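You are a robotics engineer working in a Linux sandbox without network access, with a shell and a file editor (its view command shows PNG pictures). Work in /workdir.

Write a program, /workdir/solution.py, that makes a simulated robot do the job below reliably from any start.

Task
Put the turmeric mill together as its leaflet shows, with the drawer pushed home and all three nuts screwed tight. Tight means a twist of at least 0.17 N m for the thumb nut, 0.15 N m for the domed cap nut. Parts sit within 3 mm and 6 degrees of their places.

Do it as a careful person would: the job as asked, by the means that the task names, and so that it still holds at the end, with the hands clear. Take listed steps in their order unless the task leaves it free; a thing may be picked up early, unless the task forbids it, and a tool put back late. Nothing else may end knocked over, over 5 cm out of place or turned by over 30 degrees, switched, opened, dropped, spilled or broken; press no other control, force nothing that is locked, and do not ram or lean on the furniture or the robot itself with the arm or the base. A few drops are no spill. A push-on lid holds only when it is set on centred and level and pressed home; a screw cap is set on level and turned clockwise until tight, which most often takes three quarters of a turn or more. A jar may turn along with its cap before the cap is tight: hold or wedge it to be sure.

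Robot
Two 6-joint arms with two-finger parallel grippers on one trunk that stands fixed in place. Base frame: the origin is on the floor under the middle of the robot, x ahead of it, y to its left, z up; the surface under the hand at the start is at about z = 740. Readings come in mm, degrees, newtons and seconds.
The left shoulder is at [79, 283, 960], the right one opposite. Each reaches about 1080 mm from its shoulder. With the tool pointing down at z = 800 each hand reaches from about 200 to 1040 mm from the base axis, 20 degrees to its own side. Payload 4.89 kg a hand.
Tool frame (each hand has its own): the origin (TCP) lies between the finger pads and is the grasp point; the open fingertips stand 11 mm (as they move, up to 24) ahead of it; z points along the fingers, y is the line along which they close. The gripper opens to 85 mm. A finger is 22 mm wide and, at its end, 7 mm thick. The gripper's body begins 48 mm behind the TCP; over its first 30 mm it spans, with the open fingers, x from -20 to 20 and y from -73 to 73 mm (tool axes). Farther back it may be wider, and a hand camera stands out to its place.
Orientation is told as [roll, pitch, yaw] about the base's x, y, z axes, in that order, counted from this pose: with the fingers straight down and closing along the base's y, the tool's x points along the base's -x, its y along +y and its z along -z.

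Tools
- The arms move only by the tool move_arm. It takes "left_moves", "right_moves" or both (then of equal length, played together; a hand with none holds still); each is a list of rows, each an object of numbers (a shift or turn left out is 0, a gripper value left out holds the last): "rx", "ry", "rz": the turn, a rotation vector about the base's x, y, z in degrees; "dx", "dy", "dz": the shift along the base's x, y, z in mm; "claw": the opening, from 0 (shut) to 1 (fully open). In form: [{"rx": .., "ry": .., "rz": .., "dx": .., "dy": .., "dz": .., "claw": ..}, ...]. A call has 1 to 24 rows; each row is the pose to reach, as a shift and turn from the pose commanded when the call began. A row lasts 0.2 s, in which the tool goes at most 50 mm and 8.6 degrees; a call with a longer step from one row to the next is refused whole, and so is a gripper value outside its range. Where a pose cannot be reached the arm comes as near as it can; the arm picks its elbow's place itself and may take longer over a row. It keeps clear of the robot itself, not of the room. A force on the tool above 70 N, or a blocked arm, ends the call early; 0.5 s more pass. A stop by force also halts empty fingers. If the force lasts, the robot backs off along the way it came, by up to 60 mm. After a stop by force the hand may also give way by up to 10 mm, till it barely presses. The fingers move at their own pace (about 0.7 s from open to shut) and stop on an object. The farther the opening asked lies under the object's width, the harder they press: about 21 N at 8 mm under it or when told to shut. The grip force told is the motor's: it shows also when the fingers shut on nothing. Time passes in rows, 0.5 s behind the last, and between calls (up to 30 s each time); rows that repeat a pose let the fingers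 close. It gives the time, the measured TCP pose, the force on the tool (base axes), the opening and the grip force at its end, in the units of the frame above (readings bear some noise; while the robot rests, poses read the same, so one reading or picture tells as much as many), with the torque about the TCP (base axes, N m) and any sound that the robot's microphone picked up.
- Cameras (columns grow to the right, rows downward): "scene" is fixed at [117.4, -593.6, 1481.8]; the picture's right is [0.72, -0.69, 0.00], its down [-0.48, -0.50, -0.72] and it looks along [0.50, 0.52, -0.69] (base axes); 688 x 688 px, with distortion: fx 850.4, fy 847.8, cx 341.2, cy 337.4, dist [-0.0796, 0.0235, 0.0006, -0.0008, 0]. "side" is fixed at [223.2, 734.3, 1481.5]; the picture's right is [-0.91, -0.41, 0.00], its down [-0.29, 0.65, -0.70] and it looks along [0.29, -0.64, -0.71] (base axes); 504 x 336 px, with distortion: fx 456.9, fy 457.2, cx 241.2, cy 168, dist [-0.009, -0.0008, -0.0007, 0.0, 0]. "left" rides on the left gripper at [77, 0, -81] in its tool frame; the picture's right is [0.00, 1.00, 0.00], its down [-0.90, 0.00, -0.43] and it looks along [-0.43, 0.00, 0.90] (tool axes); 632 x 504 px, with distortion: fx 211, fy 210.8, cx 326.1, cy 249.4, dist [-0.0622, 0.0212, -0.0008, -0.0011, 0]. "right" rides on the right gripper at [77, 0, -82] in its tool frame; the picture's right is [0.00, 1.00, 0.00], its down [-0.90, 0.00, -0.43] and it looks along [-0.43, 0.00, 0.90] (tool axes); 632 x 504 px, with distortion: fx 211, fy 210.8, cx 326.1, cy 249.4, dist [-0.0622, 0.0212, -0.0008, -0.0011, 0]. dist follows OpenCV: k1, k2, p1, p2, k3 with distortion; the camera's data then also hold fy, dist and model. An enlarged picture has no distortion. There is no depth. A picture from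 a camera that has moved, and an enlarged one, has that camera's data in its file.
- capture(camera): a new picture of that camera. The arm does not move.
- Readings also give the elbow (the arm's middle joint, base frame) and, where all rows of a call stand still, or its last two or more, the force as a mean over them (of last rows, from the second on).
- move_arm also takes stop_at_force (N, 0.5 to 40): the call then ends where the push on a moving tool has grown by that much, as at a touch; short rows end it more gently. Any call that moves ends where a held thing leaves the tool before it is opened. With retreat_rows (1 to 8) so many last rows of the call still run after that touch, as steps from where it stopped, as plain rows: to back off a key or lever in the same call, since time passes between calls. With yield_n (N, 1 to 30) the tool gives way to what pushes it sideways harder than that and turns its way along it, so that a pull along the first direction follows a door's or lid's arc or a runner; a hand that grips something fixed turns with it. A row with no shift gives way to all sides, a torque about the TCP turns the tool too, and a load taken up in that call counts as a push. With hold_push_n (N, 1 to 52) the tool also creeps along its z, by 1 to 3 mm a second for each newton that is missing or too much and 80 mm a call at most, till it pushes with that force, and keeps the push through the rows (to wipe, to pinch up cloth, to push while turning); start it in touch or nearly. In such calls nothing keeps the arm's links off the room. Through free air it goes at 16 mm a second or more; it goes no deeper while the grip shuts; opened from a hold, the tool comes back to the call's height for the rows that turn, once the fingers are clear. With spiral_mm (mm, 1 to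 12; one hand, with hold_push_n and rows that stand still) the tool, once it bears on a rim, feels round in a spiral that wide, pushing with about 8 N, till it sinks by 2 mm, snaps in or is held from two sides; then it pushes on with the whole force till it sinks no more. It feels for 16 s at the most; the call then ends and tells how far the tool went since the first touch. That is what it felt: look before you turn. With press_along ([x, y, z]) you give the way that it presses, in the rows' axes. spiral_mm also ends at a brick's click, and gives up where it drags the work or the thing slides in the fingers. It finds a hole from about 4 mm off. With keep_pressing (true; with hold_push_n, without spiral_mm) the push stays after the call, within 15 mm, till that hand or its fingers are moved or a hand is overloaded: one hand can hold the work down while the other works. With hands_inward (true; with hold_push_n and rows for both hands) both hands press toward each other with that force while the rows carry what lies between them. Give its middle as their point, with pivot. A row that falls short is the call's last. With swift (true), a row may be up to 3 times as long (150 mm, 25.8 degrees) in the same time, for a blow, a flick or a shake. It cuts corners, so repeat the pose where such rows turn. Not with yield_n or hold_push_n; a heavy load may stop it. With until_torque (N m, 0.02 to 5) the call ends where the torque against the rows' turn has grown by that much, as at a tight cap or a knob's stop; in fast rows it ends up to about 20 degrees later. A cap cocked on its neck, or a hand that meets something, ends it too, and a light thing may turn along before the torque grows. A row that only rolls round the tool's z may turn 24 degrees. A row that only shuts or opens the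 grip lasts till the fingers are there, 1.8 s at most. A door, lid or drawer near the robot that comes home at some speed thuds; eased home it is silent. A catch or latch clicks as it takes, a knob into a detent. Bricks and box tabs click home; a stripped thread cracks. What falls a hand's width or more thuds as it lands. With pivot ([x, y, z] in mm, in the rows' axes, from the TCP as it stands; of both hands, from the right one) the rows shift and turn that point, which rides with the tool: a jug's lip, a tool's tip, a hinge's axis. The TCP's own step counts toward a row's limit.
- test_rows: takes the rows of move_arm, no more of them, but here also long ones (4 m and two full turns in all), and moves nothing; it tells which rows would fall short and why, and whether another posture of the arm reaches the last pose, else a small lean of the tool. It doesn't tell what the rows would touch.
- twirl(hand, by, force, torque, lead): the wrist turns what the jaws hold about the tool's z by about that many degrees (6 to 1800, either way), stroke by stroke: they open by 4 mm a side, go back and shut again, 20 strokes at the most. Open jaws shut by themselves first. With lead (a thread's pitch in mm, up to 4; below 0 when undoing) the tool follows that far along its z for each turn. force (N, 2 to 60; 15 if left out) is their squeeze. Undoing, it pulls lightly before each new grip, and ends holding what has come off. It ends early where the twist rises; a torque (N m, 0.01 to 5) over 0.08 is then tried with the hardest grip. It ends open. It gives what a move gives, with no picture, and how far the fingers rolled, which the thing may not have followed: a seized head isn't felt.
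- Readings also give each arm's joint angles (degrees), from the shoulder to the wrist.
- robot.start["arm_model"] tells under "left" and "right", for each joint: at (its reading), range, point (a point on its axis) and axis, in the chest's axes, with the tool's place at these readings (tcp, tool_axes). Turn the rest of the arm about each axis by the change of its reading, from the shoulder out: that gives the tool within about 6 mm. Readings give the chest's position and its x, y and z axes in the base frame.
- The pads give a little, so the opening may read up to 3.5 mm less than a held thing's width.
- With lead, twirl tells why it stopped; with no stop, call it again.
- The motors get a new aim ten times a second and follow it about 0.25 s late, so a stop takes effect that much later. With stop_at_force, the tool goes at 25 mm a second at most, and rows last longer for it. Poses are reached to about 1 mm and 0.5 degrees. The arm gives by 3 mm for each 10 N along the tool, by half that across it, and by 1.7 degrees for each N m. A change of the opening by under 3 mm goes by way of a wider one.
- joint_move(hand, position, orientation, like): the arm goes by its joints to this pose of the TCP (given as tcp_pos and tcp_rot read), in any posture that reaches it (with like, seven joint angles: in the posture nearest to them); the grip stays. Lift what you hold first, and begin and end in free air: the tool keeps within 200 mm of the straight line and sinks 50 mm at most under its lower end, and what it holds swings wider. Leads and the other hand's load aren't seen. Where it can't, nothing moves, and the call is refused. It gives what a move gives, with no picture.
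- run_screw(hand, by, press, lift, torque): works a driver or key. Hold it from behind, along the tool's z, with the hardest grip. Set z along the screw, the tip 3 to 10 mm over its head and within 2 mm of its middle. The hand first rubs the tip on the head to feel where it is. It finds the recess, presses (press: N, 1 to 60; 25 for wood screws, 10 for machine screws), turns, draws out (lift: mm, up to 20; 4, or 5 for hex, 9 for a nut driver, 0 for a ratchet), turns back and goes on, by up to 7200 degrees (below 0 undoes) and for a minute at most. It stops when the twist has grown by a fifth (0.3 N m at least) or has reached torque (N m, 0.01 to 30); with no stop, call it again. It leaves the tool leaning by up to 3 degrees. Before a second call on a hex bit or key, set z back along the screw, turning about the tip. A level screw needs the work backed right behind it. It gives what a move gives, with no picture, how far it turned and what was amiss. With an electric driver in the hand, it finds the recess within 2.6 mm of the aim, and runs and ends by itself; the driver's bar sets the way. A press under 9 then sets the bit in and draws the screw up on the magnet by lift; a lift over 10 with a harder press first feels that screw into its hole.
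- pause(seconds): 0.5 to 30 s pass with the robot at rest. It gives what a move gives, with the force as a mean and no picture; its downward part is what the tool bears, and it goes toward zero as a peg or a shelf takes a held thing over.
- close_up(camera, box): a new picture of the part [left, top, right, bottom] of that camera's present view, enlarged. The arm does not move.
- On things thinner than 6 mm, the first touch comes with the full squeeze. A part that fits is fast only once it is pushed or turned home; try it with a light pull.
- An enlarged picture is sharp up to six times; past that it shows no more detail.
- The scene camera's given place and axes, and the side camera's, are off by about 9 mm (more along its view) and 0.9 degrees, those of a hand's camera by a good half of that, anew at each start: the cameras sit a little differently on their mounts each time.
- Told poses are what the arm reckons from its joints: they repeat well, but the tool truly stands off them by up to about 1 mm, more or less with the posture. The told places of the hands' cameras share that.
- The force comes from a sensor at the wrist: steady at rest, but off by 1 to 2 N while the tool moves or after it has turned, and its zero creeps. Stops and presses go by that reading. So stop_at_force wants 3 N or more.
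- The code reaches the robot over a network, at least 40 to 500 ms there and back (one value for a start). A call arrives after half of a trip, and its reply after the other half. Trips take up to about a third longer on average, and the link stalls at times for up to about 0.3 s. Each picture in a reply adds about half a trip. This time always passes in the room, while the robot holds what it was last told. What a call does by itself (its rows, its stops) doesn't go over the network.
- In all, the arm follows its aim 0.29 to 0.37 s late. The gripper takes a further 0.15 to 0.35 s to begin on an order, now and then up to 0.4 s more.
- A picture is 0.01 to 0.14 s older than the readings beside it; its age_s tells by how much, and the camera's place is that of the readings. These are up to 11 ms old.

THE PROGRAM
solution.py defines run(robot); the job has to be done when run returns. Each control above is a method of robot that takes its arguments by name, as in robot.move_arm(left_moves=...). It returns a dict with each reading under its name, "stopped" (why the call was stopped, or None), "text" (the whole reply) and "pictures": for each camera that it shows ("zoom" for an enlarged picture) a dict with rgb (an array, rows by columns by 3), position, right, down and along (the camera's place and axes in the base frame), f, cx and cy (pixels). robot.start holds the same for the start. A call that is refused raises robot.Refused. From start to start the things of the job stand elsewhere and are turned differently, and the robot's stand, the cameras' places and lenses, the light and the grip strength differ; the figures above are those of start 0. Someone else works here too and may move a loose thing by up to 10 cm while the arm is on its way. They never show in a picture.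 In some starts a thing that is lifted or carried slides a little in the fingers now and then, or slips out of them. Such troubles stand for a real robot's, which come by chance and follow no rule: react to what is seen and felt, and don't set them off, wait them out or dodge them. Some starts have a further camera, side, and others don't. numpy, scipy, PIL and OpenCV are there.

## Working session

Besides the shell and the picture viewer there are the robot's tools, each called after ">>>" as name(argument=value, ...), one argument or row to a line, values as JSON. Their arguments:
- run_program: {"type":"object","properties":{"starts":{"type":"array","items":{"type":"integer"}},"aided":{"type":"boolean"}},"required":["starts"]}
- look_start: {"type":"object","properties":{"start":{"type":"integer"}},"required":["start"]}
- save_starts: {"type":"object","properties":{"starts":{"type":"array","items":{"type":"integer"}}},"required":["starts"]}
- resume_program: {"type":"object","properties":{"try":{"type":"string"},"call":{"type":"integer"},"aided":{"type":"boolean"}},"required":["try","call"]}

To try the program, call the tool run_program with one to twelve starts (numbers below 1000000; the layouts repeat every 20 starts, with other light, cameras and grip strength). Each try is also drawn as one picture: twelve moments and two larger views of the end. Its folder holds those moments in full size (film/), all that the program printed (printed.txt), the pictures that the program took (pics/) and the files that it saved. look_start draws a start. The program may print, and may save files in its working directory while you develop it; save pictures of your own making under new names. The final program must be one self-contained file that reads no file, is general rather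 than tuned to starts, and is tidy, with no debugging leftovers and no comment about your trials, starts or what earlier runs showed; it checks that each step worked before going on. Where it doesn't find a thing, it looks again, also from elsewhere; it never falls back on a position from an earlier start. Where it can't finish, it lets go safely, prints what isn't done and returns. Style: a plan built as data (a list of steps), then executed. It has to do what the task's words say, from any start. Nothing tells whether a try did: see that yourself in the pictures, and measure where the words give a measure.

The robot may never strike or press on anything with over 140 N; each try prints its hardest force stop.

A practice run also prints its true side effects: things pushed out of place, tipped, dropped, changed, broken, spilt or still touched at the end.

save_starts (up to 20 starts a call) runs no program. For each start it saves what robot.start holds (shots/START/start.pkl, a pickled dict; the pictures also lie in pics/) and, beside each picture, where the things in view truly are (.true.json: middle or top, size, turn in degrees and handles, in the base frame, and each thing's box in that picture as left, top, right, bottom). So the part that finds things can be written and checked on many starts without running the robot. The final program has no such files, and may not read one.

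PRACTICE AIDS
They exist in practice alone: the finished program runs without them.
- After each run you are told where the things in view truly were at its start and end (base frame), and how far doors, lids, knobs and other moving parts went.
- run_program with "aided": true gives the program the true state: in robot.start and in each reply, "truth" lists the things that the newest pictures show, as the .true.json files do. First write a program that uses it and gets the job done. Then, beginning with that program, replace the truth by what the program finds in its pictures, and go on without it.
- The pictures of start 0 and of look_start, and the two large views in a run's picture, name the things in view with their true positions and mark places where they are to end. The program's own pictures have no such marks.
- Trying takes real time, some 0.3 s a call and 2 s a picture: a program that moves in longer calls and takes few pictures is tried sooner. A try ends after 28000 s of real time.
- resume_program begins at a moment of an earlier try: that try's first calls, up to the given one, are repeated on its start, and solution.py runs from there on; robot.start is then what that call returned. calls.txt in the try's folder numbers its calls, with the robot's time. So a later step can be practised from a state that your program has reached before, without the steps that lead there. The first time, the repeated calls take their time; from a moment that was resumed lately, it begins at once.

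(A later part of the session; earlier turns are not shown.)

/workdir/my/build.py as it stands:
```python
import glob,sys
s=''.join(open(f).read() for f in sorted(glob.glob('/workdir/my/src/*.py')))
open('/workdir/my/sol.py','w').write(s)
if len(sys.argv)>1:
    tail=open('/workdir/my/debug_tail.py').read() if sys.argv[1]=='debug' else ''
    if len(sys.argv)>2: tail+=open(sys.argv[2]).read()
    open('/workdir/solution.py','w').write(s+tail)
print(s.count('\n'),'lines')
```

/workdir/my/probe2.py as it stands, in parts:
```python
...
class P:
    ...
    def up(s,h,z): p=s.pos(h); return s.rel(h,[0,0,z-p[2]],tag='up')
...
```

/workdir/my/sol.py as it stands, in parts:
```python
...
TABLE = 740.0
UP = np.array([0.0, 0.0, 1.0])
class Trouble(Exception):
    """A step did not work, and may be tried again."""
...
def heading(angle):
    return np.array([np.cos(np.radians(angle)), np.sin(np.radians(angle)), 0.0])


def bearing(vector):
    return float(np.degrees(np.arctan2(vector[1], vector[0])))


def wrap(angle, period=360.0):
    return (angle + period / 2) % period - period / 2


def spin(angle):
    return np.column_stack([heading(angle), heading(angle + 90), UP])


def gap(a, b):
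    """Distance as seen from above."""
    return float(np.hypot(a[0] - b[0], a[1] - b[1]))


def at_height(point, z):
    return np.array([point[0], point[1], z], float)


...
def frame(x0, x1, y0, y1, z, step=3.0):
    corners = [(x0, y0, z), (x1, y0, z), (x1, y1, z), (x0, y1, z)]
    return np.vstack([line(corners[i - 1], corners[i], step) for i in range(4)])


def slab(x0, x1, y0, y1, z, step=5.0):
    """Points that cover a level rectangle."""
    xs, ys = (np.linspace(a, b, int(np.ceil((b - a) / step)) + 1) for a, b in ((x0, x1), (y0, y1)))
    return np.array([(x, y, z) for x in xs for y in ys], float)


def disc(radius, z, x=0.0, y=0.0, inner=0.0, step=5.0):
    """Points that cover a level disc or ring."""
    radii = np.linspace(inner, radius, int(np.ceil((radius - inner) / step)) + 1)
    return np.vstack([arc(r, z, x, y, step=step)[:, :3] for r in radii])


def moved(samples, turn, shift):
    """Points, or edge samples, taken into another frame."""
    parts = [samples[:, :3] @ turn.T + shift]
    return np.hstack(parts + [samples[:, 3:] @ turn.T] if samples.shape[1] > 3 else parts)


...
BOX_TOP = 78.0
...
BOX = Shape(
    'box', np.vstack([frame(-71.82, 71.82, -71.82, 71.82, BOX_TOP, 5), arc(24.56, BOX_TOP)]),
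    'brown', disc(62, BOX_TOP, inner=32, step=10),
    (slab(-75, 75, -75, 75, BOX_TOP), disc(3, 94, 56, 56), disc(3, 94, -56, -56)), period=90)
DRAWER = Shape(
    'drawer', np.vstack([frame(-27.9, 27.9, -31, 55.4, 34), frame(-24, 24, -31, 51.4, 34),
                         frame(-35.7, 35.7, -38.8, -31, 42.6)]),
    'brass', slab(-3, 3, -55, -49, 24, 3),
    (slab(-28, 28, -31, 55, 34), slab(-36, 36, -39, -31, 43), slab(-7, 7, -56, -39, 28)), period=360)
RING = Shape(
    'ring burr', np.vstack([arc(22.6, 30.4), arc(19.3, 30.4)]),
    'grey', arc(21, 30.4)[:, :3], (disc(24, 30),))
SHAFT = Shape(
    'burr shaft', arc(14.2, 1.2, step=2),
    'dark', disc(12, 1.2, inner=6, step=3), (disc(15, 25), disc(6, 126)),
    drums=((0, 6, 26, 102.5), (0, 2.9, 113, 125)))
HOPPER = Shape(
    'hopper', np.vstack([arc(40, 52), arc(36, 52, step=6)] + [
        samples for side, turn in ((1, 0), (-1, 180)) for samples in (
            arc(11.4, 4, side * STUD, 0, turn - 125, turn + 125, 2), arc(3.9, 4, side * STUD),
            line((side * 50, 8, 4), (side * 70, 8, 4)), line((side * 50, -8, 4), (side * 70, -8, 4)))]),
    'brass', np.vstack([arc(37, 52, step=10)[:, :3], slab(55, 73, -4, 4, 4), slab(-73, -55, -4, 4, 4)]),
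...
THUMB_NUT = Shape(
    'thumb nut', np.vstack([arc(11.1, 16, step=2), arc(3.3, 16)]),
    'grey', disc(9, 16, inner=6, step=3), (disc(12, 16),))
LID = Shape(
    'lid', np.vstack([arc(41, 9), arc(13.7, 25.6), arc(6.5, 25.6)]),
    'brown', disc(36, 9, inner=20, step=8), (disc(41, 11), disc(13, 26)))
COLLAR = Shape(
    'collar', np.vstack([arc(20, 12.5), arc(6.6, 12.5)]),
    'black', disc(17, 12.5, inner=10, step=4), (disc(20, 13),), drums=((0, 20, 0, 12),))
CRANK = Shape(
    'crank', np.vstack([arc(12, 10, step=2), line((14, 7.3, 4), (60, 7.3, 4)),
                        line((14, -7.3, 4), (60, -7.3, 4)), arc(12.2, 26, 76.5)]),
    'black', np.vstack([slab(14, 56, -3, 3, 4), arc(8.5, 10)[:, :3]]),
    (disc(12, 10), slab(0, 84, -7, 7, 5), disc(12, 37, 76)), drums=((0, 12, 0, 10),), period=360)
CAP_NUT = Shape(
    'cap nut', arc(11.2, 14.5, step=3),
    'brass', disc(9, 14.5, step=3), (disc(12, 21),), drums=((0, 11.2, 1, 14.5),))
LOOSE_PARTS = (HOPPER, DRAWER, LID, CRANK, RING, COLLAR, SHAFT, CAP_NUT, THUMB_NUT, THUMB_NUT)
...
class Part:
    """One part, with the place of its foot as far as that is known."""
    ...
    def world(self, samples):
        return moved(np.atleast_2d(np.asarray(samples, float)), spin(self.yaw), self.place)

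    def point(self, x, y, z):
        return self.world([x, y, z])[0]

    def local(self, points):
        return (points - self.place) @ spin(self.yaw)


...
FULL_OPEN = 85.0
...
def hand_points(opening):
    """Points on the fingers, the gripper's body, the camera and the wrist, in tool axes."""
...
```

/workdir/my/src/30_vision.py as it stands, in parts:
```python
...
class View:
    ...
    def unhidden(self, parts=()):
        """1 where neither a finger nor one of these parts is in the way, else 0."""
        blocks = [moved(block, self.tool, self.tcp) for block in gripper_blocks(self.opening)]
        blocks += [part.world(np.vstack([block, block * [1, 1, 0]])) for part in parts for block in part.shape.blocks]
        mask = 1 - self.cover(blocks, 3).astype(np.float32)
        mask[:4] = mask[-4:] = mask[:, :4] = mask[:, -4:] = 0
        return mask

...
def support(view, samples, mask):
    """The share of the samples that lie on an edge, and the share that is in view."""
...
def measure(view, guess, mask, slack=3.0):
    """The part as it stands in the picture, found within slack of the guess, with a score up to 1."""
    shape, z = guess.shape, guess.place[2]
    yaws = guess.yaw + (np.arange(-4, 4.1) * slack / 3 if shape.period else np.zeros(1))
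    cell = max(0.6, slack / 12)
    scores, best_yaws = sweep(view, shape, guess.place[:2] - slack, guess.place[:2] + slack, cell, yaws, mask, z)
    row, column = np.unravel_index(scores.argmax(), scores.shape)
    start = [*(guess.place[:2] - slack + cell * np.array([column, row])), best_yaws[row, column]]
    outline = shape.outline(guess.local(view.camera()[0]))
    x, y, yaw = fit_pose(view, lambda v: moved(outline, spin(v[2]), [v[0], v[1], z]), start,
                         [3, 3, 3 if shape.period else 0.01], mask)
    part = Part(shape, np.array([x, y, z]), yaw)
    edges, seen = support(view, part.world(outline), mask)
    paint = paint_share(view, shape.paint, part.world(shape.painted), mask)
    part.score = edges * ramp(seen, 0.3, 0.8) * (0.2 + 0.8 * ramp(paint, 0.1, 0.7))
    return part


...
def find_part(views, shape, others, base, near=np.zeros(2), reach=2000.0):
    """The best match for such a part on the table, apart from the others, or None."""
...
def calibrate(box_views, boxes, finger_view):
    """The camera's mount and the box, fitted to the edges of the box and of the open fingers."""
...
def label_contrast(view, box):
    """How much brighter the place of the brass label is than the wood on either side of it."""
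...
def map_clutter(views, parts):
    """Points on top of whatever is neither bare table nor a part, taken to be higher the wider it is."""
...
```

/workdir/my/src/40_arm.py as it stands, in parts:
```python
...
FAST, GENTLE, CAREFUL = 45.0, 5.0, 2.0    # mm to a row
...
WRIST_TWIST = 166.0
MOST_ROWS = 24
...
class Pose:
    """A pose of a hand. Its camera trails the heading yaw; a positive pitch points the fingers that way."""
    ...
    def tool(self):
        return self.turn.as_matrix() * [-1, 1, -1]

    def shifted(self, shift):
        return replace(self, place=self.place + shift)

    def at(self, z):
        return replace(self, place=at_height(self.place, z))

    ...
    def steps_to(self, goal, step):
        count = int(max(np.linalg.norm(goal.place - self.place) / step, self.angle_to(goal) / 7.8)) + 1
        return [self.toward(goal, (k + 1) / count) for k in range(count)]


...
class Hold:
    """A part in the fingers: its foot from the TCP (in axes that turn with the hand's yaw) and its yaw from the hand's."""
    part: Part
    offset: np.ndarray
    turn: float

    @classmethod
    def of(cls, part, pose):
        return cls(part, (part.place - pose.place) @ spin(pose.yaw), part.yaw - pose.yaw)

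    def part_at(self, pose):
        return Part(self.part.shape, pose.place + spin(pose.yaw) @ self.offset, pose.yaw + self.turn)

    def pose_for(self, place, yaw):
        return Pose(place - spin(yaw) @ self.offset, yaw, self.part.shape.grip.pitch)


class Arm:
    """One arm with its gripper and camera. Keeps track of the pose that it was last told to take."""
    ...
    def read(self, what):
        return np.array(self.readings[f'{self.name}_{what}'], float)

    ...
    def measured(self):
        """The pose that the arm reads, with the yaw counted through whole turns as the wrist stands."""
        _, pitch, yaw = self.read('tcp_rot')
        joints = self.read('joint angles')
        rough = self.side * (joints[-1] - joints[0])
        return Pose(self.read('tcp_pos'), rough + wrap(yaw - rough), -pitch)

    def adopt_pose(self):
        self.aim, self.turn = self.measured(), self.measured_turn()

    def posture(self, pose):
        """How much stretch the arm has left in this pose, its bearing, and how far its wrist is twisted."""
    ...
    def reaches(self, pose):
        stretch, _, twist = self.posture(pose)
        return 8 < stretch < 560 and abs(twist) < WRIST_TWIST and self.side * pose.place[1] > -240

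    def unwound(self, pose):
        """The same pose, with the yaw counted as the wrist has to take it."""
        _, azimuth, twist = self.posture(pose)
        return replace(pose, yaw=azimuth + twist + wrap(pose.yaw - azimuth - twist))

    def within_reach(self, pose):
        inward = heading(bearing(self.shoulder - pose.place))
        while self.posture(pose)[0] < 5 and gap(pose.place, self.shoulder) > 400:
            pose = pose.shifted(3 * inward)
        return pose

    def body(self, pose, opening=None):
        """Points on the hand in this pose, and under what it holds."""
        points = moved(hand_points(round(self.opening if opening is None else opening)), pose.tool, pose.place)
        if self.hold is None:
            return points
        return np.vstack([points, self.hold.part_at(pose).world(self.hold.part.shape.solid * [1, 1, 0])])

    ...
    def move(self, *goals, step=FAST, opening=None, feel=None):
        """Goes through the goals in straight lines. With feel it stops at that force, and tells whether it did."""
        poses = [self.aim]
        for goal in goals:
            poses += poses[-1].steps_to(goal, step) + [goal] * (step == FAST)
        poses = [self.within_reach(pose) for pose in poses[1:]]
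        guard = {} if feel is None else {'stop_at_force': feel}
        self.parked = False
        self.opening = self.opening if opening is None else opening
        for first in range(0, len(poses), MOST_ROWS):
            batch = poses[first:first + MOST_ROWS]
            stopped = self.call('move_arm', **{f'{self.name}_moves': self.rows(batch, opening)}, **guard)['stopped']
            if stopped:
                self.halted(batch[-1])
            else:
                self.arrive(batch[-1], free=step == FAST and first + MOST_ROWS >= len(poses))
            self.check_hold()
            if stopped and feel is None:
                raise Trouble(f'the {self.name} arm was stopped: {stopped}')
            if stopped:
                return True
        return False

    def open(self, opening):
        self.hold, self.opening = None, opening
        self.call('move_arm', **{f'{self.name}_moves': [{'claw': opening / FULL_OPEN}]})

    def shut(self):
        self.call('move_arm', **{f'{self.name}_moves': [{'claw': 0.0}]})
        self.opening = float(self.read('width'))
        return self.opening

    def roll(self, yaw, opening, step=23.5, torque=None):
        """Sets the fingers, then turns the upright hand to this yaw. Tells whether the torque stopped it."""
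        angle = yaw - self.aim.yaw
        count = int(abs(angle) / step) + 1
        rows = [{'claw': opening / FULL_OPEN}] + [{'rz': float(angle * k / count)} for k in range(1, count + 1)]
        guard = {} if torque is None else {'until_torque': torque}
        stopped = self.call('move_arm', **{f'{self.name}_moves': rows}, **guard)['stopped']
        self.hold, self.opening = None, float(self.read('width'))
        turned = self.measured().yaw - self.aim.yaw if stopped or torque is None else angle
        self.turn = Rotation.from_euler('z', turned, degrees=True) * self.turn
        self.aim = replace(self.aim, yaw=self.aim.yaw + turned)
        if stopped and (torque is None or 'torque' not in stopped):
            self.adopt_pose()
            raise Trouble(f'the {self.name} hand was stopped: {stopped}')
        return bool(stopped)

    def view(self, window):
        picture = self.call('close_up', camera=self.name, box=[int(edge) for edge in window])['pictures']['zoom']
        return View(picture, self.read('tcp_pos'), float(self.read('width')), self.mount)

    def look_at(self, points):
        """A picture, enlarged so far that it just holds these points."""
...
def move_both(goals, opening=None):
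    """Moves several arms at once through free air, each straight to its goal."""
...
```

```bash
cd /workdir/my; python3 - <<'E'
p='/workdir/my/src/40_arm.py'; s=open(p).read()
a=s.index("        turned = self.measured().yaw"); b=s.index("    def view(self, window)")
s=s[:a]+'''        if stopped:
            self.adopt_pose()
            if torque is None or 'torque' not in stopped:
                raise Trouble(f'the {self.name} hand was stopped: {stopped}')
        else:
            self.aim, self.turn = replace(self.aim, yaw=yaw), Rotation.from_euler('z', angle, degrees=True) * self.turn
        return bool(stopped)

'''+s[b:]
s=s.replace('''    def pose_for(self, place, yaw):
        return Pose(place - spin(yaw) @ self.offset, yaw, self.part.shape.grip.pitch)''','''    def pose_for(self, place, yaw):
        """The hand's pose that gives the part this place and yaw."""
        return Pose(place - spin(yaw - self.turn) @ self.offset, yaw - self.turn, self.part.shape.grip.pitch)''')
s=s.replace('''    """A part in the fingers: its foot from the TCP (in axes that turn with the hand's yaw) and its yaw from the hand's."""''','''    """A part in the fingers: its foot from the TCP, in axes that turn with the hand, and its yaw from the hand's."""''')
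open(p,'w').write(s)
p='/workdir/my/src/30_vision.py'; s=open(p).read()
s=s.replace("""    yaws = guess.yaw + (np.arange(-4, 4.1) * slack / 3 if shape.period else np.zeros(1))
    cell = max(0.6, slack / 12)
""","""    cell = max(0.6, slack / 12)
    turns = np.arange(-1.5 * slack, 1.51 * slack, 1.5 * cell) / shape.radius if shape.period else np.zeros(1)
    yaws = guess.yaw + np.degrees(turns)
""")
open(p,'w').write(s)
E
cat > src/50_bench.py <<'E'
# ---------------------------------------------------------------- finding, fetching and setting down

HIGH = TABLE + 300
SURVEY_WINDOW = (168, 30, 484, 282)
FINGER_WINDOW = (186, 230, 466, 454)
SURVEY_STOPS = (477, 637, 797)
LOOK_HEIGHT = 75.0
LEAST_ROOM, GOOD_ROOM = 4.5, 13.0
IMPOSSIBLE = -np.inf


def clearance(points, obstacles):
    """The least distance, up to 30, from the points to the columns under the obstacle points."""
    near = ((obstacles[:, :2] > points[:, :2].min(0) - 30) & (obstacles[:, :2] < points[:, :2].max(0) + 30)).all(1)
    obstacles = obstacles[near & (obstacles[:, 2] > points[:, 2].min() - 30)].astype(np.float32)
    if not len(obstacles):
        return 30.0
    points = points[points[:, 2] < obstacles[:, 2].max() + 30].astype(np.float32)
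    x, y, z = (points[:, i, None] - obstacles[:, i] for i in range(3))
    return float(np.sqrt(min((x * x + y * y + np.maximum(z, 0) ** 2).min(), 900.0)))


def any_use(arm, hold):
    return 0.0


@dataclass
class Grasp:
    merit: float
    room: float
    arm: Arm
    part: Part
    turn: float

    def pose(self):
        grip = self.part.shape.grip
        return self.arm.unwound(Pose(self.part.point(*grip.spot), self.part.yaw + self.turn, grip.pitch))


class Bench:
    """What is known of the table and the parts on it, and the ways to move among them.

    A `use` is a function that tells how well an arm, with a given hold on a part, could do what comes next.
    """

    def __init__(self, robot):
        readings = dict(robot.start)
        self.arms = [Arm(robot, name, readings) for name in ('left', 'right')]
        self.box, self.parts = None, [Part(shape) for shape in LOOSE_PARTS]
        self.views, self.clutter, self.keep_free = [], np.zeros((0, 3)), np.zeros((0, 3))

    def other(self, arm):
        return next(other for other in self.arms if other is not arm)

    def loose(self, shape=None):
        return [part for part in self.parts if not part.fitted and shape in (None, part.shape)]

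    def standing(self, *skip):
        """The box and the parts whose places are known, but for these and any in a hand."""
        skip += tuple(arm.hold.part for arm in self.arms if arm.hold)
        return [part for part in [self.box] + self.parts if part and part.place is not None and part not in skip]

    def obstacles(self, arm, *skip):
        other = self.other(arm)
        points = [self.clutter] + [part.world(part.shape.solid) for part in self.standing(*skip)]
        return np.vstack(points + [other.body(other.aim)] * other.busy)

    # Moving about

    def safe_height(self, arm, poses, opening):
        """The lowest height of the TCP at which the hand and its load pass over everything in these poses."""
        def cells(points):
            return tuple(np.clip(np.round((points[:, :2] + [0, 1000]) / 5).astype(int), 0, 399).T)

        tops, obstacles = np.full((400, 400), TABLE, np.float32), self.obstacles(arm)
        np.maximum.at(tops, cells(obstacles), obstacles[:, 2])
        tops = cv2.dilate(tops, cv2.getStructuringElement(cv2.MORPH_ELLIPSE, (9, 9)))
        bodies = [(pose, arm.body(pose, width)) for pose in poses for width in {arm.opening, opening}]
        return max(pose.place[2] + (tops[cells(body)] - body[:, 2]).max() + 16 for pose, body in bodies)

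    def travel(self, arm, goal, opening=None, alone=True):
        """Takes the hand up, across and down to a pose in free air."""
        other = self.other(arm)
        if alone and not (other.parked or other.busy):
            self.park(other)
        goal = arm.unwound(goal)
        z = self.safe_height(arm, [arm.aim] + arm.aim.steps_to(goal, 20), opening)
        corners = [arm.aim.at(z)] * bool(z > arm.aim.place[2]) + [goal.at(z)] * bool(z > goal.place[2])
        if opening is not None and z > arm.aim.place[2]:
            arm.move(corners.pop(0))
        arm.move(*corners, goal, opening=opening)

    def park(self, arm):
        self.travel(arm, Pose(np.array([450, 470 * arm.side, HIGH]), 0), alone=False)
        arm.parked = True

    # Looking

    def survey(self):
        """Pictures of the whole table, taken by both hands from high up."""
        self.views = []
        for x in SURVEY_STOPS:
            move_both({arm: Pose(np.array([x, 210 * arm.side, HIGH]), 0) for arm in self.arms}, FULL_OPEN)
            self.views += [arm.view(SURVEY_WINDOW) for arm in self.arms]
        move_both({arm: Pose(np.array([450, 470 * arm.side, HIGH]), 0) for arm in self.arms})
        for arm in self.arms:
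            arm.parked = True

    def more_views(self, near=None):
        """New pictures from high up, one at a time, beginning over the given point."""
        spots = [(x, y) for y in (0, -210, 210, -420, 420) for x in (400, 560, 720)]
        if near is not None:
            spots = [near[:2] - [20, 0]] + sorted(spots, key=lambda spot: gap(spot, near))
        for yaw in (0, 90):
            for spot in spots:
                poses = {arm: Pose(at_height(np.array(spot) + 77 * heading(yaw * arm.side)[:2], HIGH), yaw * arm.side)
                         for arm in self.arms if not arm.busy}
                poses = {arm: arm.within_reach(pose) for arm, pose in poses.items() if arm.side * spot[1] > -220}
                if poses:
                    arm = max(poses, key=lambda arm: arm.side * spot[1] + 150 * (not arm.parked))
                    self.travel(arm, poses[arm], FULL_OPEN)
                    yield arm, arm.view(SURVEY_WINDOW)

    def search(self, part):
        """Looks about till the part is found, beginning where it was last."""
        near, part.place = part.place, None
        for arm, view in self.more_views(near):
            found = find_part([view], part.shape, self.standing(), arm.table)
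            if found:
                part.place, part.yaw = found.place, found.yaw
                return
        raise Trouble(f'the {part.shape.name} is nowhere to be seen')

    def find_box(self):
        self.survey()
        boxes = [box for box in map(find_box, self.views) if box]
        extra = (find_box(view) for _, view in self.more_views())
        self.box = max(boxes, key=lambda box: box.score) if boxes else next(filter(None, extra), None)
        if self.box is None:
            raise Trouble('the box is nowhere to be seen')
        self.box.place[2] = TABLE

    def calibrate_cameras(self):
        """Finds how each camera really sits on its hand, and the table's height as that arm reckons it."""
        for arm in self.arms:
            views, boxes = [], []
            for yaw in (40, -60):
                self.travel(arm, Pose(self.box.place + 190 * UP, yaw * arm.side), FULL_OPEN)
                views.append(arm.view((166, 72, 486, 327)))
                boxes.append(find_box(views[-1], self.box.place, 130))
                if boxes[-1] is None:
                    self.find_box()
                    raise Trouble('the box was not where it had been')
                self.box.place[:2] = boxes[-1].place[:2]
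            self.park(arm)
            fingers = arm.view(FINGER_WINDOW)
            arm.mount[:], box = calibrate(views, boxes, fingers)
            if min(support(view, box.world(BOX.edges), view.unhidden())[0] for view in views) < 0.75:
                arm.mount[:] = 0
                raise Trouble(f'the pictures of the {arm.name} camera do not agree')
            self.box, arm.table = box, box.place[2]
            self.views += views

    def find_front(self):
        """Looks at the box's faces till it finds the one with the label, over the drawer's opening."""
        faces = [Part(BOX, self.box.place, self.box.yaw + turn) for turn in (0, 90, 180, 270)]
        for face in sorted(faces, key=lambda face: -abs(heading(face.yaw)[1] - 0.1)):
            eye = face.point(0, -150, 200)
            poses = [(arm, arm.unwound(Pose(eye + 77 * heading(face.yaw + turn), face.yaw + turn)))
                     for arm in self.arms for turn in (0, 45, 90, 135, 180)]
            arm, pose = min(((arm, pose) for arm, pose in poses if arm.reaches(pose)),
                            key=lambda option: abs(option[1].yaw) - option[0].side * eye[1])
            self.travel(arm, pose, FULL_OPEN)
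            view = arm.look_at(face.world(slab(-80, 80, -80, 0, BOX_TOP, 40)))
            self.views.append(view)
            if label_contrast(view, face) > 0.2:
                self.box.yaw = wrap(face.yaw)
                return
        raise Trouble('no face of the box shows a label')

    def find_parts(self):
        for part in self.loose():
            found = find_part(self.views, part.shape, self.standing(part), self.box.place[2])
            if found:
                part.place, part.yaw = found.place, found.yaw
        self.clutter = map_clutter(self.views, self.standing())
        for part in self.loose():
            if part.place is None:
                self.search(part)
                self.clutter = self.clutter[np.hypot(*(self.clutter - part.place).T[:2]) > part.shape.radius + 40]

    def track_box(self, arm, view, hiding=()):
        """Measures the box anew, and with it what is fitted. Tells whether it was still about where it had been."""
        fitted = [part for part in self.parts if part.fitted]
        guess = Part(BOX, at_height(self.box.place, arm.table), self.box.yaw)
        box = measure(view, guess, view.unhidden(fitted + list(hiding)), 5.0)
        stayed = box.score > 0.3
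        if not stayed:
            box = find_box(view, guess.place, 130)
            if box is None:
                return False
            box.place[2], box.yaw = arm.table, guess.yaw + wrap(box.yaw - guess.yaw, 90)
        for part in fitted:
            part.place, part.yaw = box.world(self.box.local(part.place))[0], part.yaw + box.yaw - self.box.yaw
        self.box = box
        return stayed

    def look_at_box(self, arm, yaw):
        for height in (215, 300, 300):
            self.travel(arm, arm.within_reach(Pose(self.box.place + height * UP, yaw)))
            hiding = [arm.hold.part_at(arm.aim)] if arm.hold else []
            if self.track_box(arm, arm.look_at(self.box.world(frame(-1, 1, -1, 1, 0) * 0.4 * height + BOX_TOP * UP)),
                              hiding):
                return
        raise Trouble('the box is not where it had been')

    # Fetching

    def best_grasp(self, part, use):
        """The arm and the turn of the hand that suit the part, its neighbours and its use best, or None."""
        grip, options = part.shape.grip, []
        for arm in [arm for arm in self.arms if not arm.busy]:
            obstacles = self.obstacles(arm, part)
            for turn in grip.turns:
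                grasp = Grasp(0.0, 0.0, arm, part, turn)
                pose = grasp.pose()
                above = pose.shifted(LOOK_HEIGHT * UP)
                grasp.merit = use(arm, Hold.of(part, pose)) if arm.reaches(pose) and arm.reaches(above) else IMPOSSIBLE
                if grasp.merit > IMPOSSIBLE:
                    grasp.room = clearance(moved(hand_points(grip.opening), pose.tool, pose.place), obstacles)
                    grasp.merit += (min(grasp.room, GOOD_ROOM) - 20 * (grasp.room < LEAST_ROOM)
                                    + min(arm.posture(above)[0], 100) / 40 + min(arm.side * part.place[1], 0) / 100
                                    - abs(pose.yaw - arm.aim.yaw) / 120 - 0.5 * arm.parked)
                    options.append(grasp)
        return max(options, key=lambda grasp: grasp.merit, default=None)

    def pick(self, grasp):
        """Looks at the part from close by and takes it. Tells whether it is in the hand."""
        arm, part, grip = grasp.arm, grasp.part, grasp.part.shape.grip
        part.place[2] = arm.table
        self.travel(arm, grasp.pose().shifted(LOOK_HEIGHT * UP), grip.opening)
        view = arm.look_at(part.world(np.vstack([part.shape.solid, part.shape.surround])))
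        seen = measure(view, part, view.unhidden(), 8.0)
        if seen.score < part.shape.match:
            self.search(part)
            return False
        stayed = gap(seen.place, part.place) < 6
        part.place, part.yaw = seen.place, seen.yaw
        if not stayed:
            return False
        pose = grasp.pose()
        above = pose.at(arm.aim.place[2])
        arm.move(above)
        if not arm.move(pose, step=GENTLE, feel=5):
            pose = replace(pose, place=arm.read('tcp_pos'))
            if abs(arm.shut() - grip.width) < 2.5:
                arm.hold = Hold.of(part, pose)
                arm.hold.offset[1] = -(spin(arm.hold.turn) @ grip.spot)[1]
                return True
            arm.open(grip.opening)
        arm.move(above)
        return False

    def fetch(self, parts, use):
        """Takes one of these parts so that it can be used, first moving it or a neighbour if need be."""
        for _ in range(7):
            for part in parts:
                if part.place is None:
                    self.search(part)
            grasps = [grasp for grasp in (self.best_grasp(part, use) for part in parts) if grasp]
            grasp = max(grasps, key=lambda grasp: grasp.merit, default=None)
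            if grasp is None or grasp.room < LEAST_ROOM:
                if self.make_room(grasp.part if grasp else parts[0], use):
                    continue
            if grasp is None:
                raise Trouble(f'the {parts[0].shape.name} is out of reach')
            if self.pick(grasp):
                return grasp.arm
        raise Trouble(f'the {parts[0].shape.name} could not be taken')

    def make_room(self, part, use):
        """Moves the part, or else a neighbour that hems it in, to a free spot. Tells whether anything was moved."""
        solid = part.world(part.shape.solid * [1, 1, 0])
        neighbours = [other for other in self.standing(part, self.box) if not other.fitted
                      and gap(other.place, part.place) < other.shape.radius + part.shape.radius + 50]
        for other in [part] + sorted(neighbours, key=lambda other: clearance(solid, other.world(other.shape.solid))):
            grasp = self.best_grasp(other, any_use)
            if grasp and grasp.room >= LEAST_ROOM:
                if self.pick(grasp):
                    self.set_down(grasp.arm, use if other is part else any_use, away_from=part.place)
                return True
        return False

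    def free_pose(self, arm, use, away_from):
        """The nearest pose in which the held part stands free on the table and can be taken again for its use."""
        hold, shape = arm.hold, arm.hold.part.shape
        obstacles, here = self.obstacles(arm), hold.part_at(arm.aim)
        taken = cKDTree(np.vstack([obstacles, self.keep_free])[:, :2])
        spots = [np.array([x, self.box.place[1] + y, arm.table]) for x in range(330, 800, 20) for y in range(-340, 341, 20)]
        spots = [spot for spot in spots if away_from is None or gap(spot, away_from) > shape.radius + 50]
        for margin in (35, 18):
            for spot in sorted(spots, key=lambda spot: gap(spot, here.place) + 0.3 * gap(spot, self.box.place)):
                for turn in (0, 45, -45, 90, -90, 180) if taken.query(spot[:2])[0] > margin else ():
                    part, pose = Part(shape, spot, here.yaw + turn), arm.unwound(hold.pose_for(spot, here.yaw + turn))
                    if (taken.query(part.world(shape.solid)[:, :2])[0].min() > margin
                            and arm.reaches(pose) and arm.reaches(pose.shifted(LOOK_HEIGHT * UP))
                            and clearance(moved(hand_points(shape.grip.opening), pose.tool, pose.place), obstacles) > 10):
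                        grasp = self.best_grasp(part, use)
                        if grasp and grasp.room > 10:
                            return pose
        raise Trouble(f'there is no free spot for the {shape.name}')

    def set_down(self, arm, use=any_use, away_from=None):
        pose = self.free_pose(arm, use, away_from)
        self.travel(arm, pose.shifted(25 * UP))
        arm.move(pose.shifted(-3 * UP), step=CAREFUL, feel=4)
        part = self.let_go(arm)
        part.place[2] = arm.table
        arm.move(arm.aim.shifted(LOOK_HEIGHT * UP))

    @staticmethod
    def let_go(arm):
        part, now = arm.hold.part, arm.hold.part_at(replace(arm.aim, place=arm.read('tcp_pos')))
        part.place, part.yaw = now.place, now.yaw
        arm.open(part.shape.grip.opening)
        return part


E
cat > src/60_job.py <<'E'
# ---------------------------------------------------------------- putting the mill together

@dataclass(frozen=True)
class Seat:
    """Where a part goes, in the box's frame."""
    shape: Shape
    height: float          # of its foot, when it has gone in
    entry: float           # the height that its foot has to clear on the way there
    force: float = 5.0
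    spot: tuple = (0.0, 0.0)
    yaws: tuple = tuple(range(0, 360, 15))
    twists: tuple = (0.0,)    # small turns to try if it doesn't go in


@dataclass(frozen=True)
class Thread:
    """How a nut is run down."""
    seat: Seat
    height: float          # of its foot, when it is tight
    torque: float          # the least that counts as tight, N m
    stroke: float          # the turn that there is room for


DRAWER_FLOOR, DRAWER_LIFT = 12.0, 17.0
DRAWER_START, DRAWER_IN, DRAWER_HOME = -136.0, -62.0, -31.0
KNOB_REACH = 56.0 + 11.0      # from the drawer's middle to the TCP of shut fingers on its knob
CRANK_KNOB = (76.5, 0.0, 27.0)
NUT_OPENING = 33.0
SEATED_TORQUE, GOAL_TORQUE = 0.08, 0.22
SEARCH_OFFSETS = [np.zeros(3)] + [radius * heading(angle) for radius, count in ((1.0, 6), (2.0, 8), (3.2, 10))
                                  for angle in np.arange(count) * 360 / count]


class Job(Bench):
    """The steps of the leaflet."""

    def __init__(self, robot):
        super().__init__(robot)
        self.seated = {}

    def sight(self, arm):
        """Measures the box and the held part from over the box."""
        pose = replace(arm.aim, place=arm.read('tcp_pos'))
        held = arm.hold.part_at(pose)
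        view = arm.look_at(np.vstack([self.box.world(BOX.edges)[:, :3], held.world(held.shape.solid)]))
        seen = measure(view, held, view.unhidden(), 4.0)
        if seen.score < 0.6 * held.shape.match or gap(seen.place, held.place) > 2.5:
            raise Trouble(f'the {held.shape.name} has slid in the fingers')
        hold = Hold.of(seen, pose)
        arm.hold.offset, arm.hold.turn = hold.offset, hold.turn
        if not self.track_box(arm, view, [held]):
            self.look_at_box(arm, arm.aim.yaw)

    def seat_pose(self, arm, hold, seat):
        """The hand's pose, nearest to its present yaw, with the part in its seat; None if there is none in reach."""
        place = self.box.point(*seat.spot, seat.height)
        poses = [arm.unwound(hold.pose_for(place, self.box.yaw + yaw)) for yaw in seat.yaws]
        poses = [pose for pose in poses
                 if arm.reaches(pose) and arm.reaches(pose.shifted((seat.entry + 10 - seat.height) * UP))]
        return min(poses, key=lambda pose: abs(pose.yaw - arm.aim.yaw), default=None)

    def can_seat(self, seat):
        def use(arm, hold):
            pose = self.seat_pose(arm, hold, seat)
            return IMPOSSIBLE if pose is None else min(arm.posture(pose)[0], 120) / 40
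        return use

    def insert(self, arm, seat, yaw):
        """Lowers the held part into its seat, with the hand at about this yaw, and feels round if it lands high."""
        turn = yaw + arm.hold.turn - self.box.yaw

        def pose(height, offset=np.zeros(3), twist=0.0):
            return arm.unwound(arm.hold.pose_for(self.box.point(*seat.spot, height) + offset, self.box.yaw + turn + twist))

        self.travel(arm, pose(seat.entry + 10))
        self.sight(arm)
        self.travel(arm, pose(seat.entry + 10))
        if seat.entry > seat.height + 50:
            arm.move(pose(seat.entry - 10), step=CAREFUL, feel=seat.force) or arm.move(
                pose(seat.height + 20), step=GENTLE, feel=seat.force)
        tries = [(SEARCH_OFFSETS[0], twist) for twist in seat.twists]
        tries += [(offset, seat.twists[k % len(seat.twists)]) for k, offset in enumerate(SEARCH_OFFSETS[1:])]
        for number, (offset, twist) in enumerate(tries):
            if number:
                arm.move(arm.aim.shifted(3 * UP), pose(foot + 3, offset, twist), step=GENTLE)
            arm.move(pose(seat.height - 2.5, offset, twist), step=CAREFUL, feel=seat.force)
            foot = arm.hold.part_at(arm.measured()).place[2] - arm.table
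            if foot < seat.height + 2.5:
                arm.hold.part.fitted, self.seated[seat] = True, arm.hold.part
                return
        raise Trouble(f'the {seat.shape.name} did not go in')

    def check(self, arm, part, height):
        """Lifts the hand off a fitted part and makes sure that the part sits where it should."""
        arm.move(arm.aim.shifted(55 * UP))
        part.place[2] = arm.table + height
        view = arm.look_at(part.world(np.vstack([part.shape.solid, part.shape.surround])))
        seen = measure(view, part, view.unhidden(), 5.0)
        if seen.score < 0.6 * part.shape.match or gap(seen.place, part.place) > 2.5:
            raise Trouble(f'the {part.shape.name} does not sit right')
        return seen

    def fit(self, seat):
        if seat not in self.seated:
            arm = self.fetch(self.loose(seat.shape), self.can_seat(seat))
            self.insert(arm, seat, self.seat_pose(arm, arm.hold, seat).yaw)
            self.check(arm, self.let_go(arm), seat.height)

    # The drawer

    def drawer_path(self, turn):
        """Points that the drawer and the hand pass on their way in, with the hand turned so from the drawer."""
        points = []
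        for y in np.linspace(DRAWER_START, DRAWER_IN, 8):
            drawer = Part(DRAWER, self.box.point(0, y, DRAWER_LIFT), self.box.yaw)
            pose = Pose(drawer.point(*DRAWER.grip.spot), drawer.yaw + turn)
            points += [moved(hand_points(FULL_OPEN), pose.tool, pose.place),
                       drawer.world(DRAWER.solid * [1, 1, 0] - DRAWER_LIFT * UP)]
        return np.vstack(points)

    def clear_way(self):
        """Moves aside what lies before the drawer's opening."""
        path = np.vstack([self.drawer_path(turn) for turn in DRAWER.grip.turns])
        self.keep_free = path[path[:, 2] < TABLE + 60]
        for part in self.loose():
            if part.shape is not DRAWER and clearance(path, part.world(part.shape.solid)) < 8:
                self.set_down(self.fetch([part], any_use))

    def insert_drawer(self):
        def pose(hold, y, z):
            return hold.pose_for(self.box.point(0, y, z), self.box.yaw)

        def use(arm, hold):
            if all(arm.reaches(pose(hold, y, z)) for y, z in ((0, 120), (DRAWER_START, 120), (DRAWER_START, 0))):
                return min(rooms[round(-hold.turn) % 360], GOOD_ROOM)
            return IMPOSSIBLE

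        self.clear_way()
        rooms = {turn: clearance(self.drawer_path(turn), self.clutter) for turn in DRAWER.grip.turns}
        arm = self.fetch(self.loose(DRAWER), use)
        self.travel(arm, pose(arm.hold, 0, 120))
        self.sight(arm)
        self.travel(arm, pose(arm.hold, DRAWER_START, 70))
        if arm.move(arm.unwound(pose(arm.hold, DRAWER_START, DRAWER_LIFT)), step=GENTLE, feel=5):
            raise Trouble('something lies before the box')
        start = arm.aim
        if arm.move(arm.unwound(pose(arm.hold, DRAWER_IN, DRAWER_LIFT)), step=4, feel=5):
            arm.move(start, step=GENTLE)
            raise Trouble('the drawer caught on the box')
        arm.move(arm.unwound(pose(arm.hold, DRAWER_IN, DRAWER_FLOOR - 1)), step=1.5, feel=3)
        self.let_go(arm).fitted, self.keep_free = True, np.zeros((0, 3))
        arm.move(arm.aim.shifted(LOOK_HEIGHT * UP))

    def push_drawer(self):
        """Pushes on the knob with shut fingers, and checks by where they stopped that the drawer is home."""
        def pose(y, z, turn):
            return Pose(self.box.point(0, y - KNOB_REACH, z), self.box.yaw + turn)

        drawer = next(part for part in self.parts if part.shape is DRAWER)
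        options = [(arm, turn) for arm in self.arms for turn in DRAWER.grip.turns
                   if arm.reaches(pose(DRAWER_IN - 15, 110, turn))]
        arm, turn = min(options, key=lambda option: (option[0].parked, abs(wrap(
            self.box.yaw + option[1] - option[0].aim.yaw))))
        self.travel(arm, pose(DRAWER_IN - 15, 110, turn), 0)
        start = arm.unwound(pose(DRAWER_IN - 15, 48, turn))
        if arm.move(start, step=GENTLE, feel=5):
            raise Trouble('something lies before the drawer')
        arm.move(arm.unwound(pose(DRAWER_HOME + 4, 48, turn)), step=3, feel=6)
        stop = arm.read('tcp_pos')
        arm.move(start)
        self.look_at_box(arm, arm.aim.yaw)
        depth = self.box.local(stop)[1] + KNOB_REACH
        drawer.place = self.box.point(0, min(depth, DRAWER_HOME), DRAWER_FLOOR)
        if depth < DRAWER_HOME - 2.5:
            raise Trouble(f'the drawer stands {DRAWER_HOME - depth:.0f} mm out')

    # The nuts

    def stroke(self, arm, thread):
        """The hand's pose on a tight nut at the start of a stroke, and how far it can turn from there."""
        place = self.box.point(*thread.seat.spot, thread.height + thread.seat.shape.grip.spot[2] - 1)
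        inward = bearing(self.box.place - place) if any(thread.seat.spot) else arm.posture(Pose(place, 0))[1]
        pose = arm.unwound(Pose(place, inward))
        twist = arm.posture(pose)[2]
        before, after = (min(thread.stroke / 2, WRIST_TWIST - 1 - way * twist) for way in (1, -1))
        return replace(pose, yaw=pose.yaw + before), before + after

    def can_screw(self, thread):
        def use(arm, hold):
            pose, stroke = self.stroke(arm, thread)
            return stroke / 10 if stroke > 45 and arm.reaches(pose.shifted(30 * UP)) else IMPOSSIBLE
        return use

    def take_nut(self, thread):
        """Brings a hand to the nut on its thread, fetching the nut if it isn't there yet."""
        use = self.can_screw(thread)
        if thread.seat not in self.seated:
            arm = self.fetch(self.loose(thread.seat.shape), use)
            self.insert(arm, thread.seat, self.stroke(arm, thread)[0].yaw)
            nut = arm.hold.part
            nut.place = arm.hold.part_at(arm.aim).place
            return arm, nut
        arm = max((arm for arm in self.arms if not arm.busy), key=lambda arm: use(arm, None) - arm.parked)
        nut, pose = self.seated[thread.seat], self.stroke(arm, thread)[0]
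        if arm.parked:
            self.look_at_box(arm, pose.yaw)
        pose = replace(pose, place=at_height(nut.place, pose.place[2]))
        self.travel(arm, pose.shifted(50 * UP), NUT_OPENING)
        if arm.move(pose, step=GENTLE, feel=5):
            raise Trouble(f'the fingers did not get round the {nut.shape.name}')
        return arm, nut

    def tighten(self, thread):
        """Runs a nut down stroke by stroke, till the wrist feels the twist that counts as tight."""
        arm, nut = self.take_nut(thread)
        start, stroke = self.stroke(arm, thread)
        start = replace(start, place=at_height(nut.place, start.place[2]))

        def turn(torque, step):
            """One stroke with a new grip. Tells whether the twist reached this torque."""
            if arm.hold is None:
                arm.roll(start.yaw, NUT_OPENING)
                if np.linalg.norm(arm.aim.place - start.place) > 0.4:
                    arm.move(start, step=CAREFUL)
            reached = arm.roll(arm.aim.yaw - min(stroke, step * (MOST_ROWS - 1.5)), 0, step, torque)
            if abs(arm.opening - nut.shape.grip.width) > 2.5:
                raise Trouble(f'the {nut.shape.name} is not between the fingers')
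            return reached

        tight, slips = False, 0
        for _ in range(int(14 * 360 / stroke)):
            if turn(SEATED_TORQUE, 23.5):
                tight, slips = turn(thread.torque + 0.01, 3.0), slips + 1
            if tight or slips > 5:
                break
        if tight:
            turn(GOAL_TORQUE, 3.0) or turn(GOAL_TORQUE, 12.0)
        arm.open(NUT_OPENING)
        self.check(arm, nut, thread.height)
        if not tight:
            raise Trouble(f'the {nut.shape.name} did not come tight')

    # The crank

    def knob_pose(self, crank):
        """The pose in which a hand holds the crank's knob from the side."""
        pose = Pose(crank.point(*CRANK_KNOB), crank.yaw + 180, 60)
        return pose.shifted(-14 * pose.tool[:, 2])

    def fit_crank(self, seat, thread):
        """Sets the crank on the shaft. It would tip by itself, so the other hand holds its knob till the nut is on."""
        def toward_other(arm):
            return replace(seat, yaws=(-90 * arm.side - self.box.yaw,))

        def nut_use(arm):
            def use(picker, hold):
                own_side = arm.side * (hold.part.place[1] - self.box.place[1]) > -30
                return 0.0 if picker is arm and own_side else IMPOSSIBLE
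            return use

        def use(arm, hold):
            helper, crank = self.other(arm), Part(CRANK, self.box.point(0, 0, seat.height), -90 * arm.side)
            if abs(wrap(hold.turn)) > 90 or not helper.reaches(self.knob_pose(crank)) or arm not in arms:
                return IMPOSSIBLE
            return self.can_seat(toward_other(arm))(arm, hold) + self.can_screw(thread)(arm, hold)

        if seat not in self.seated:
            (crank,), (nut,), arms = self.loose(CRANK), self.loose(CAP_NUT), self.arms
            handy = [arm for arm in self.arms if self.best_grasp(nut, nut_use(arm))]
            arms = handy or self.arms
            if self.best_grasp(crank, use) is None and not handy:
                arms = self.arms[:1] if crank.place[1] > 0 else self.arms[1:]
            elif not handy:
                arms = [self.best_grasp(crank, use).arm]
            if not handy:
                self.set_down(self.fetch([nut], any_use), nut_use(arms[0]))
            arm = self.fetch([crank], use)
            self.insert(arm, toward_other(arm), self.seat_pose(arm, arm.hold, toward_other(arm)).yaw)
            self.seated[seat] = crank
            self.hand_over(arm)

    def hand_over(self, arm):
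        helper = self.other(arm)
        pose = helper.unwound(self.knob_pose(arm.hold.part_at(arm.measured())))
        arm.busy = True
        self.travel(helper, pose.shifted(-120 * pose.tool[:, 2]), 45)
        helper.move(pose.shifted(-50 * pose.tool[:, 2]))
        blocked = helper.move(pose, step=GENTLE, feel=6)
        arm.busy = False
        if blocked or abs(helper.shut() - 23.7) > 3:
            raise Trouble('the other hand did not get hold of the knob')
        helper.busy = True
        crank = self.let_go(arm)
        self.check(arm, crank, crank.place[2] - arm.table)

    def release_knob(self):
        for arm in self.arms:
            if arm.busy:
                arm.open(45)
                arm.move(arm.aim.shifted(-120 * arm.aim.tool[:, 2]))
                arm.busy = False
                self.park(arm)

    def point_crank(self, seat, thread):
        """Swings the crank to where the leaflet shows it, by turning the tight nut on clockwise."""
        self.release_knob()
        crank = self.seated[seat]
        for _ in range(5):
            miss = wrap(crank.yaw - self.box.yaw)
            if abs(miss) < 2:
                return
            arm, nut = self.take_nut(thread)
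            swing = min(miss if miss > -12 else miss + 360, self.stroke(arm, thread)[1])
            arm.roll(arm.aim.yaw - swing, 0, 8.0 if abs(swing) < 170 else 12.0)
            arm.open(NUT_OPENING)
            crank.yaw -= swing
            arm.move(arm.aim.shifted(40 * UP))
            self.travel(arm, Pose(arm.aim.place, crank.yaw + 180 if arm.reaches(
                Pose(arm.aim.place, crank.yaw + 180)) else crank.yaw + 140))
            view = arm.look_at(crank.world(disc(CRANK.radius, 20, step=30)))
            seen = find_part([view], CRANK, [], crank.place[2], crank.place, 5) or measure(view, crank, view.unhidden(), 8)
            crank.yaw = seen.yaw
        raise Trouble('the crank does not point the right way')

    # After trouble, and at the end

    def recover(self):
        """Puts down what a hand has in it and lifts the hands off the work, but for one that holds the knob."""
        for arm in self.arms:
            if arm.hold:
                arm.hold.part.fitted = False
                self.seated = {seat: part for seat, part in self.seated.items() if part.fitted}
                self.set_down(arm)
            elif not (arm.busy or arm.parked):
                arm.open(min(arm.opening + 10, FULL_OPEN))
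                arm.move(arm.aim.at(max(arm.aim.place[2], TABLE + 240)))

    def clear_hands(self):
        self.release_knob()
        for arm in self.arms:
            if not arm.parked:
                self.park(arm)


E
cat > src/70_plan.py <<'E'
# ---------------------------------------------------------------- the plan

NEAR_STUD = Thread(Seat(THUMB_NUT, 88, 94, 4, (-56, -56)), 82, 0.17, 90)
FAR_STUD = Thread(Seat(THUMB_NUT, 88, 94, 4, (56, 56)), 82, 0.17, 90)
SHAFT_END = Thread(Seat(CAP_NUT, 179, 186, 4), 173, 0.15, 230)
SHAFT_HEX = Seat(CRANK, 163, 186, 3, twists=(0, 28, -14, 14))

PLAN = [
    ('find the box', Job.find_box),
    ('calibrate the cameras', Job.calibrate_cameras),
    ('find the front of the box', Job.find_front),
    ('find the parts', Job.find_parts),
    ('slide the drawer in', Job.insert_drawer),
    ('push the drawer home', Job.push_drawer),
    ('set the ring burr in', Job.fit, Seat(RING, 60, 78)),
    ('stand the burr shaft in it', Job.fit, Seat(SHAFT, 60, 90)),
    ('set the hopper on its studs', Job.fit, Seat(HOPPER, 78, 186, yaws=(45, 225), twists=(0, 0.8, -0.8))),
    ('screw the first thumb nut tight', Job.tighten, NEAR_STUD),
    ('screw the second thumb nut tight', Job.tighten, FAR_STUD),
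    ('put the lid on', Job.fit, Seat(LID, 123, 186)),
    ('put the collar on', Job.fit, Seat(COLLAR, 149, 186)),
    ('put the crank on', Job.fit_crank, SHAFT_HEX, SHAFT_END),
    ('screw the cap nut tight', Job.tighten, SHAFT_END),
    ('point the crank as the leaflet shows', Job.point_crank, SHAFT_HEX, SHAFT_END),
]
TRIES = 4


def attempt(job, name, action, *arguments):
    """Does one step, trying again after trouble. Tells whether it is done."""
    for _ in range(TRIES):
        try:
            action(job, *arguments)
            return True
        except Trouble as trouble:
            print(f'Could not {name}: {trouble}.')
            try:
                job.recover()
            except Trouble as more:
                print(f'While backing off: {more}.')
    return False


def run(robot):
    job = Job(robot)
    done = 0
    while done < len(PLAN) and attempt(job, *PLAN[done]):
        done += 1
    attempt(job, 'take the hands clear', Job.clear_hands)
    left = [name for name, *_ in PLAN[done:]]
    print(f'Not done: {"; ".join(left)}.' if left else 'The mill is put together.')
E
python3 build.py; python3 -m pyflakes sol.py 2>&1 | head; python3 -c "import sol"
```

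```text
1538 lines
python3.13: No module named pyflakes
```

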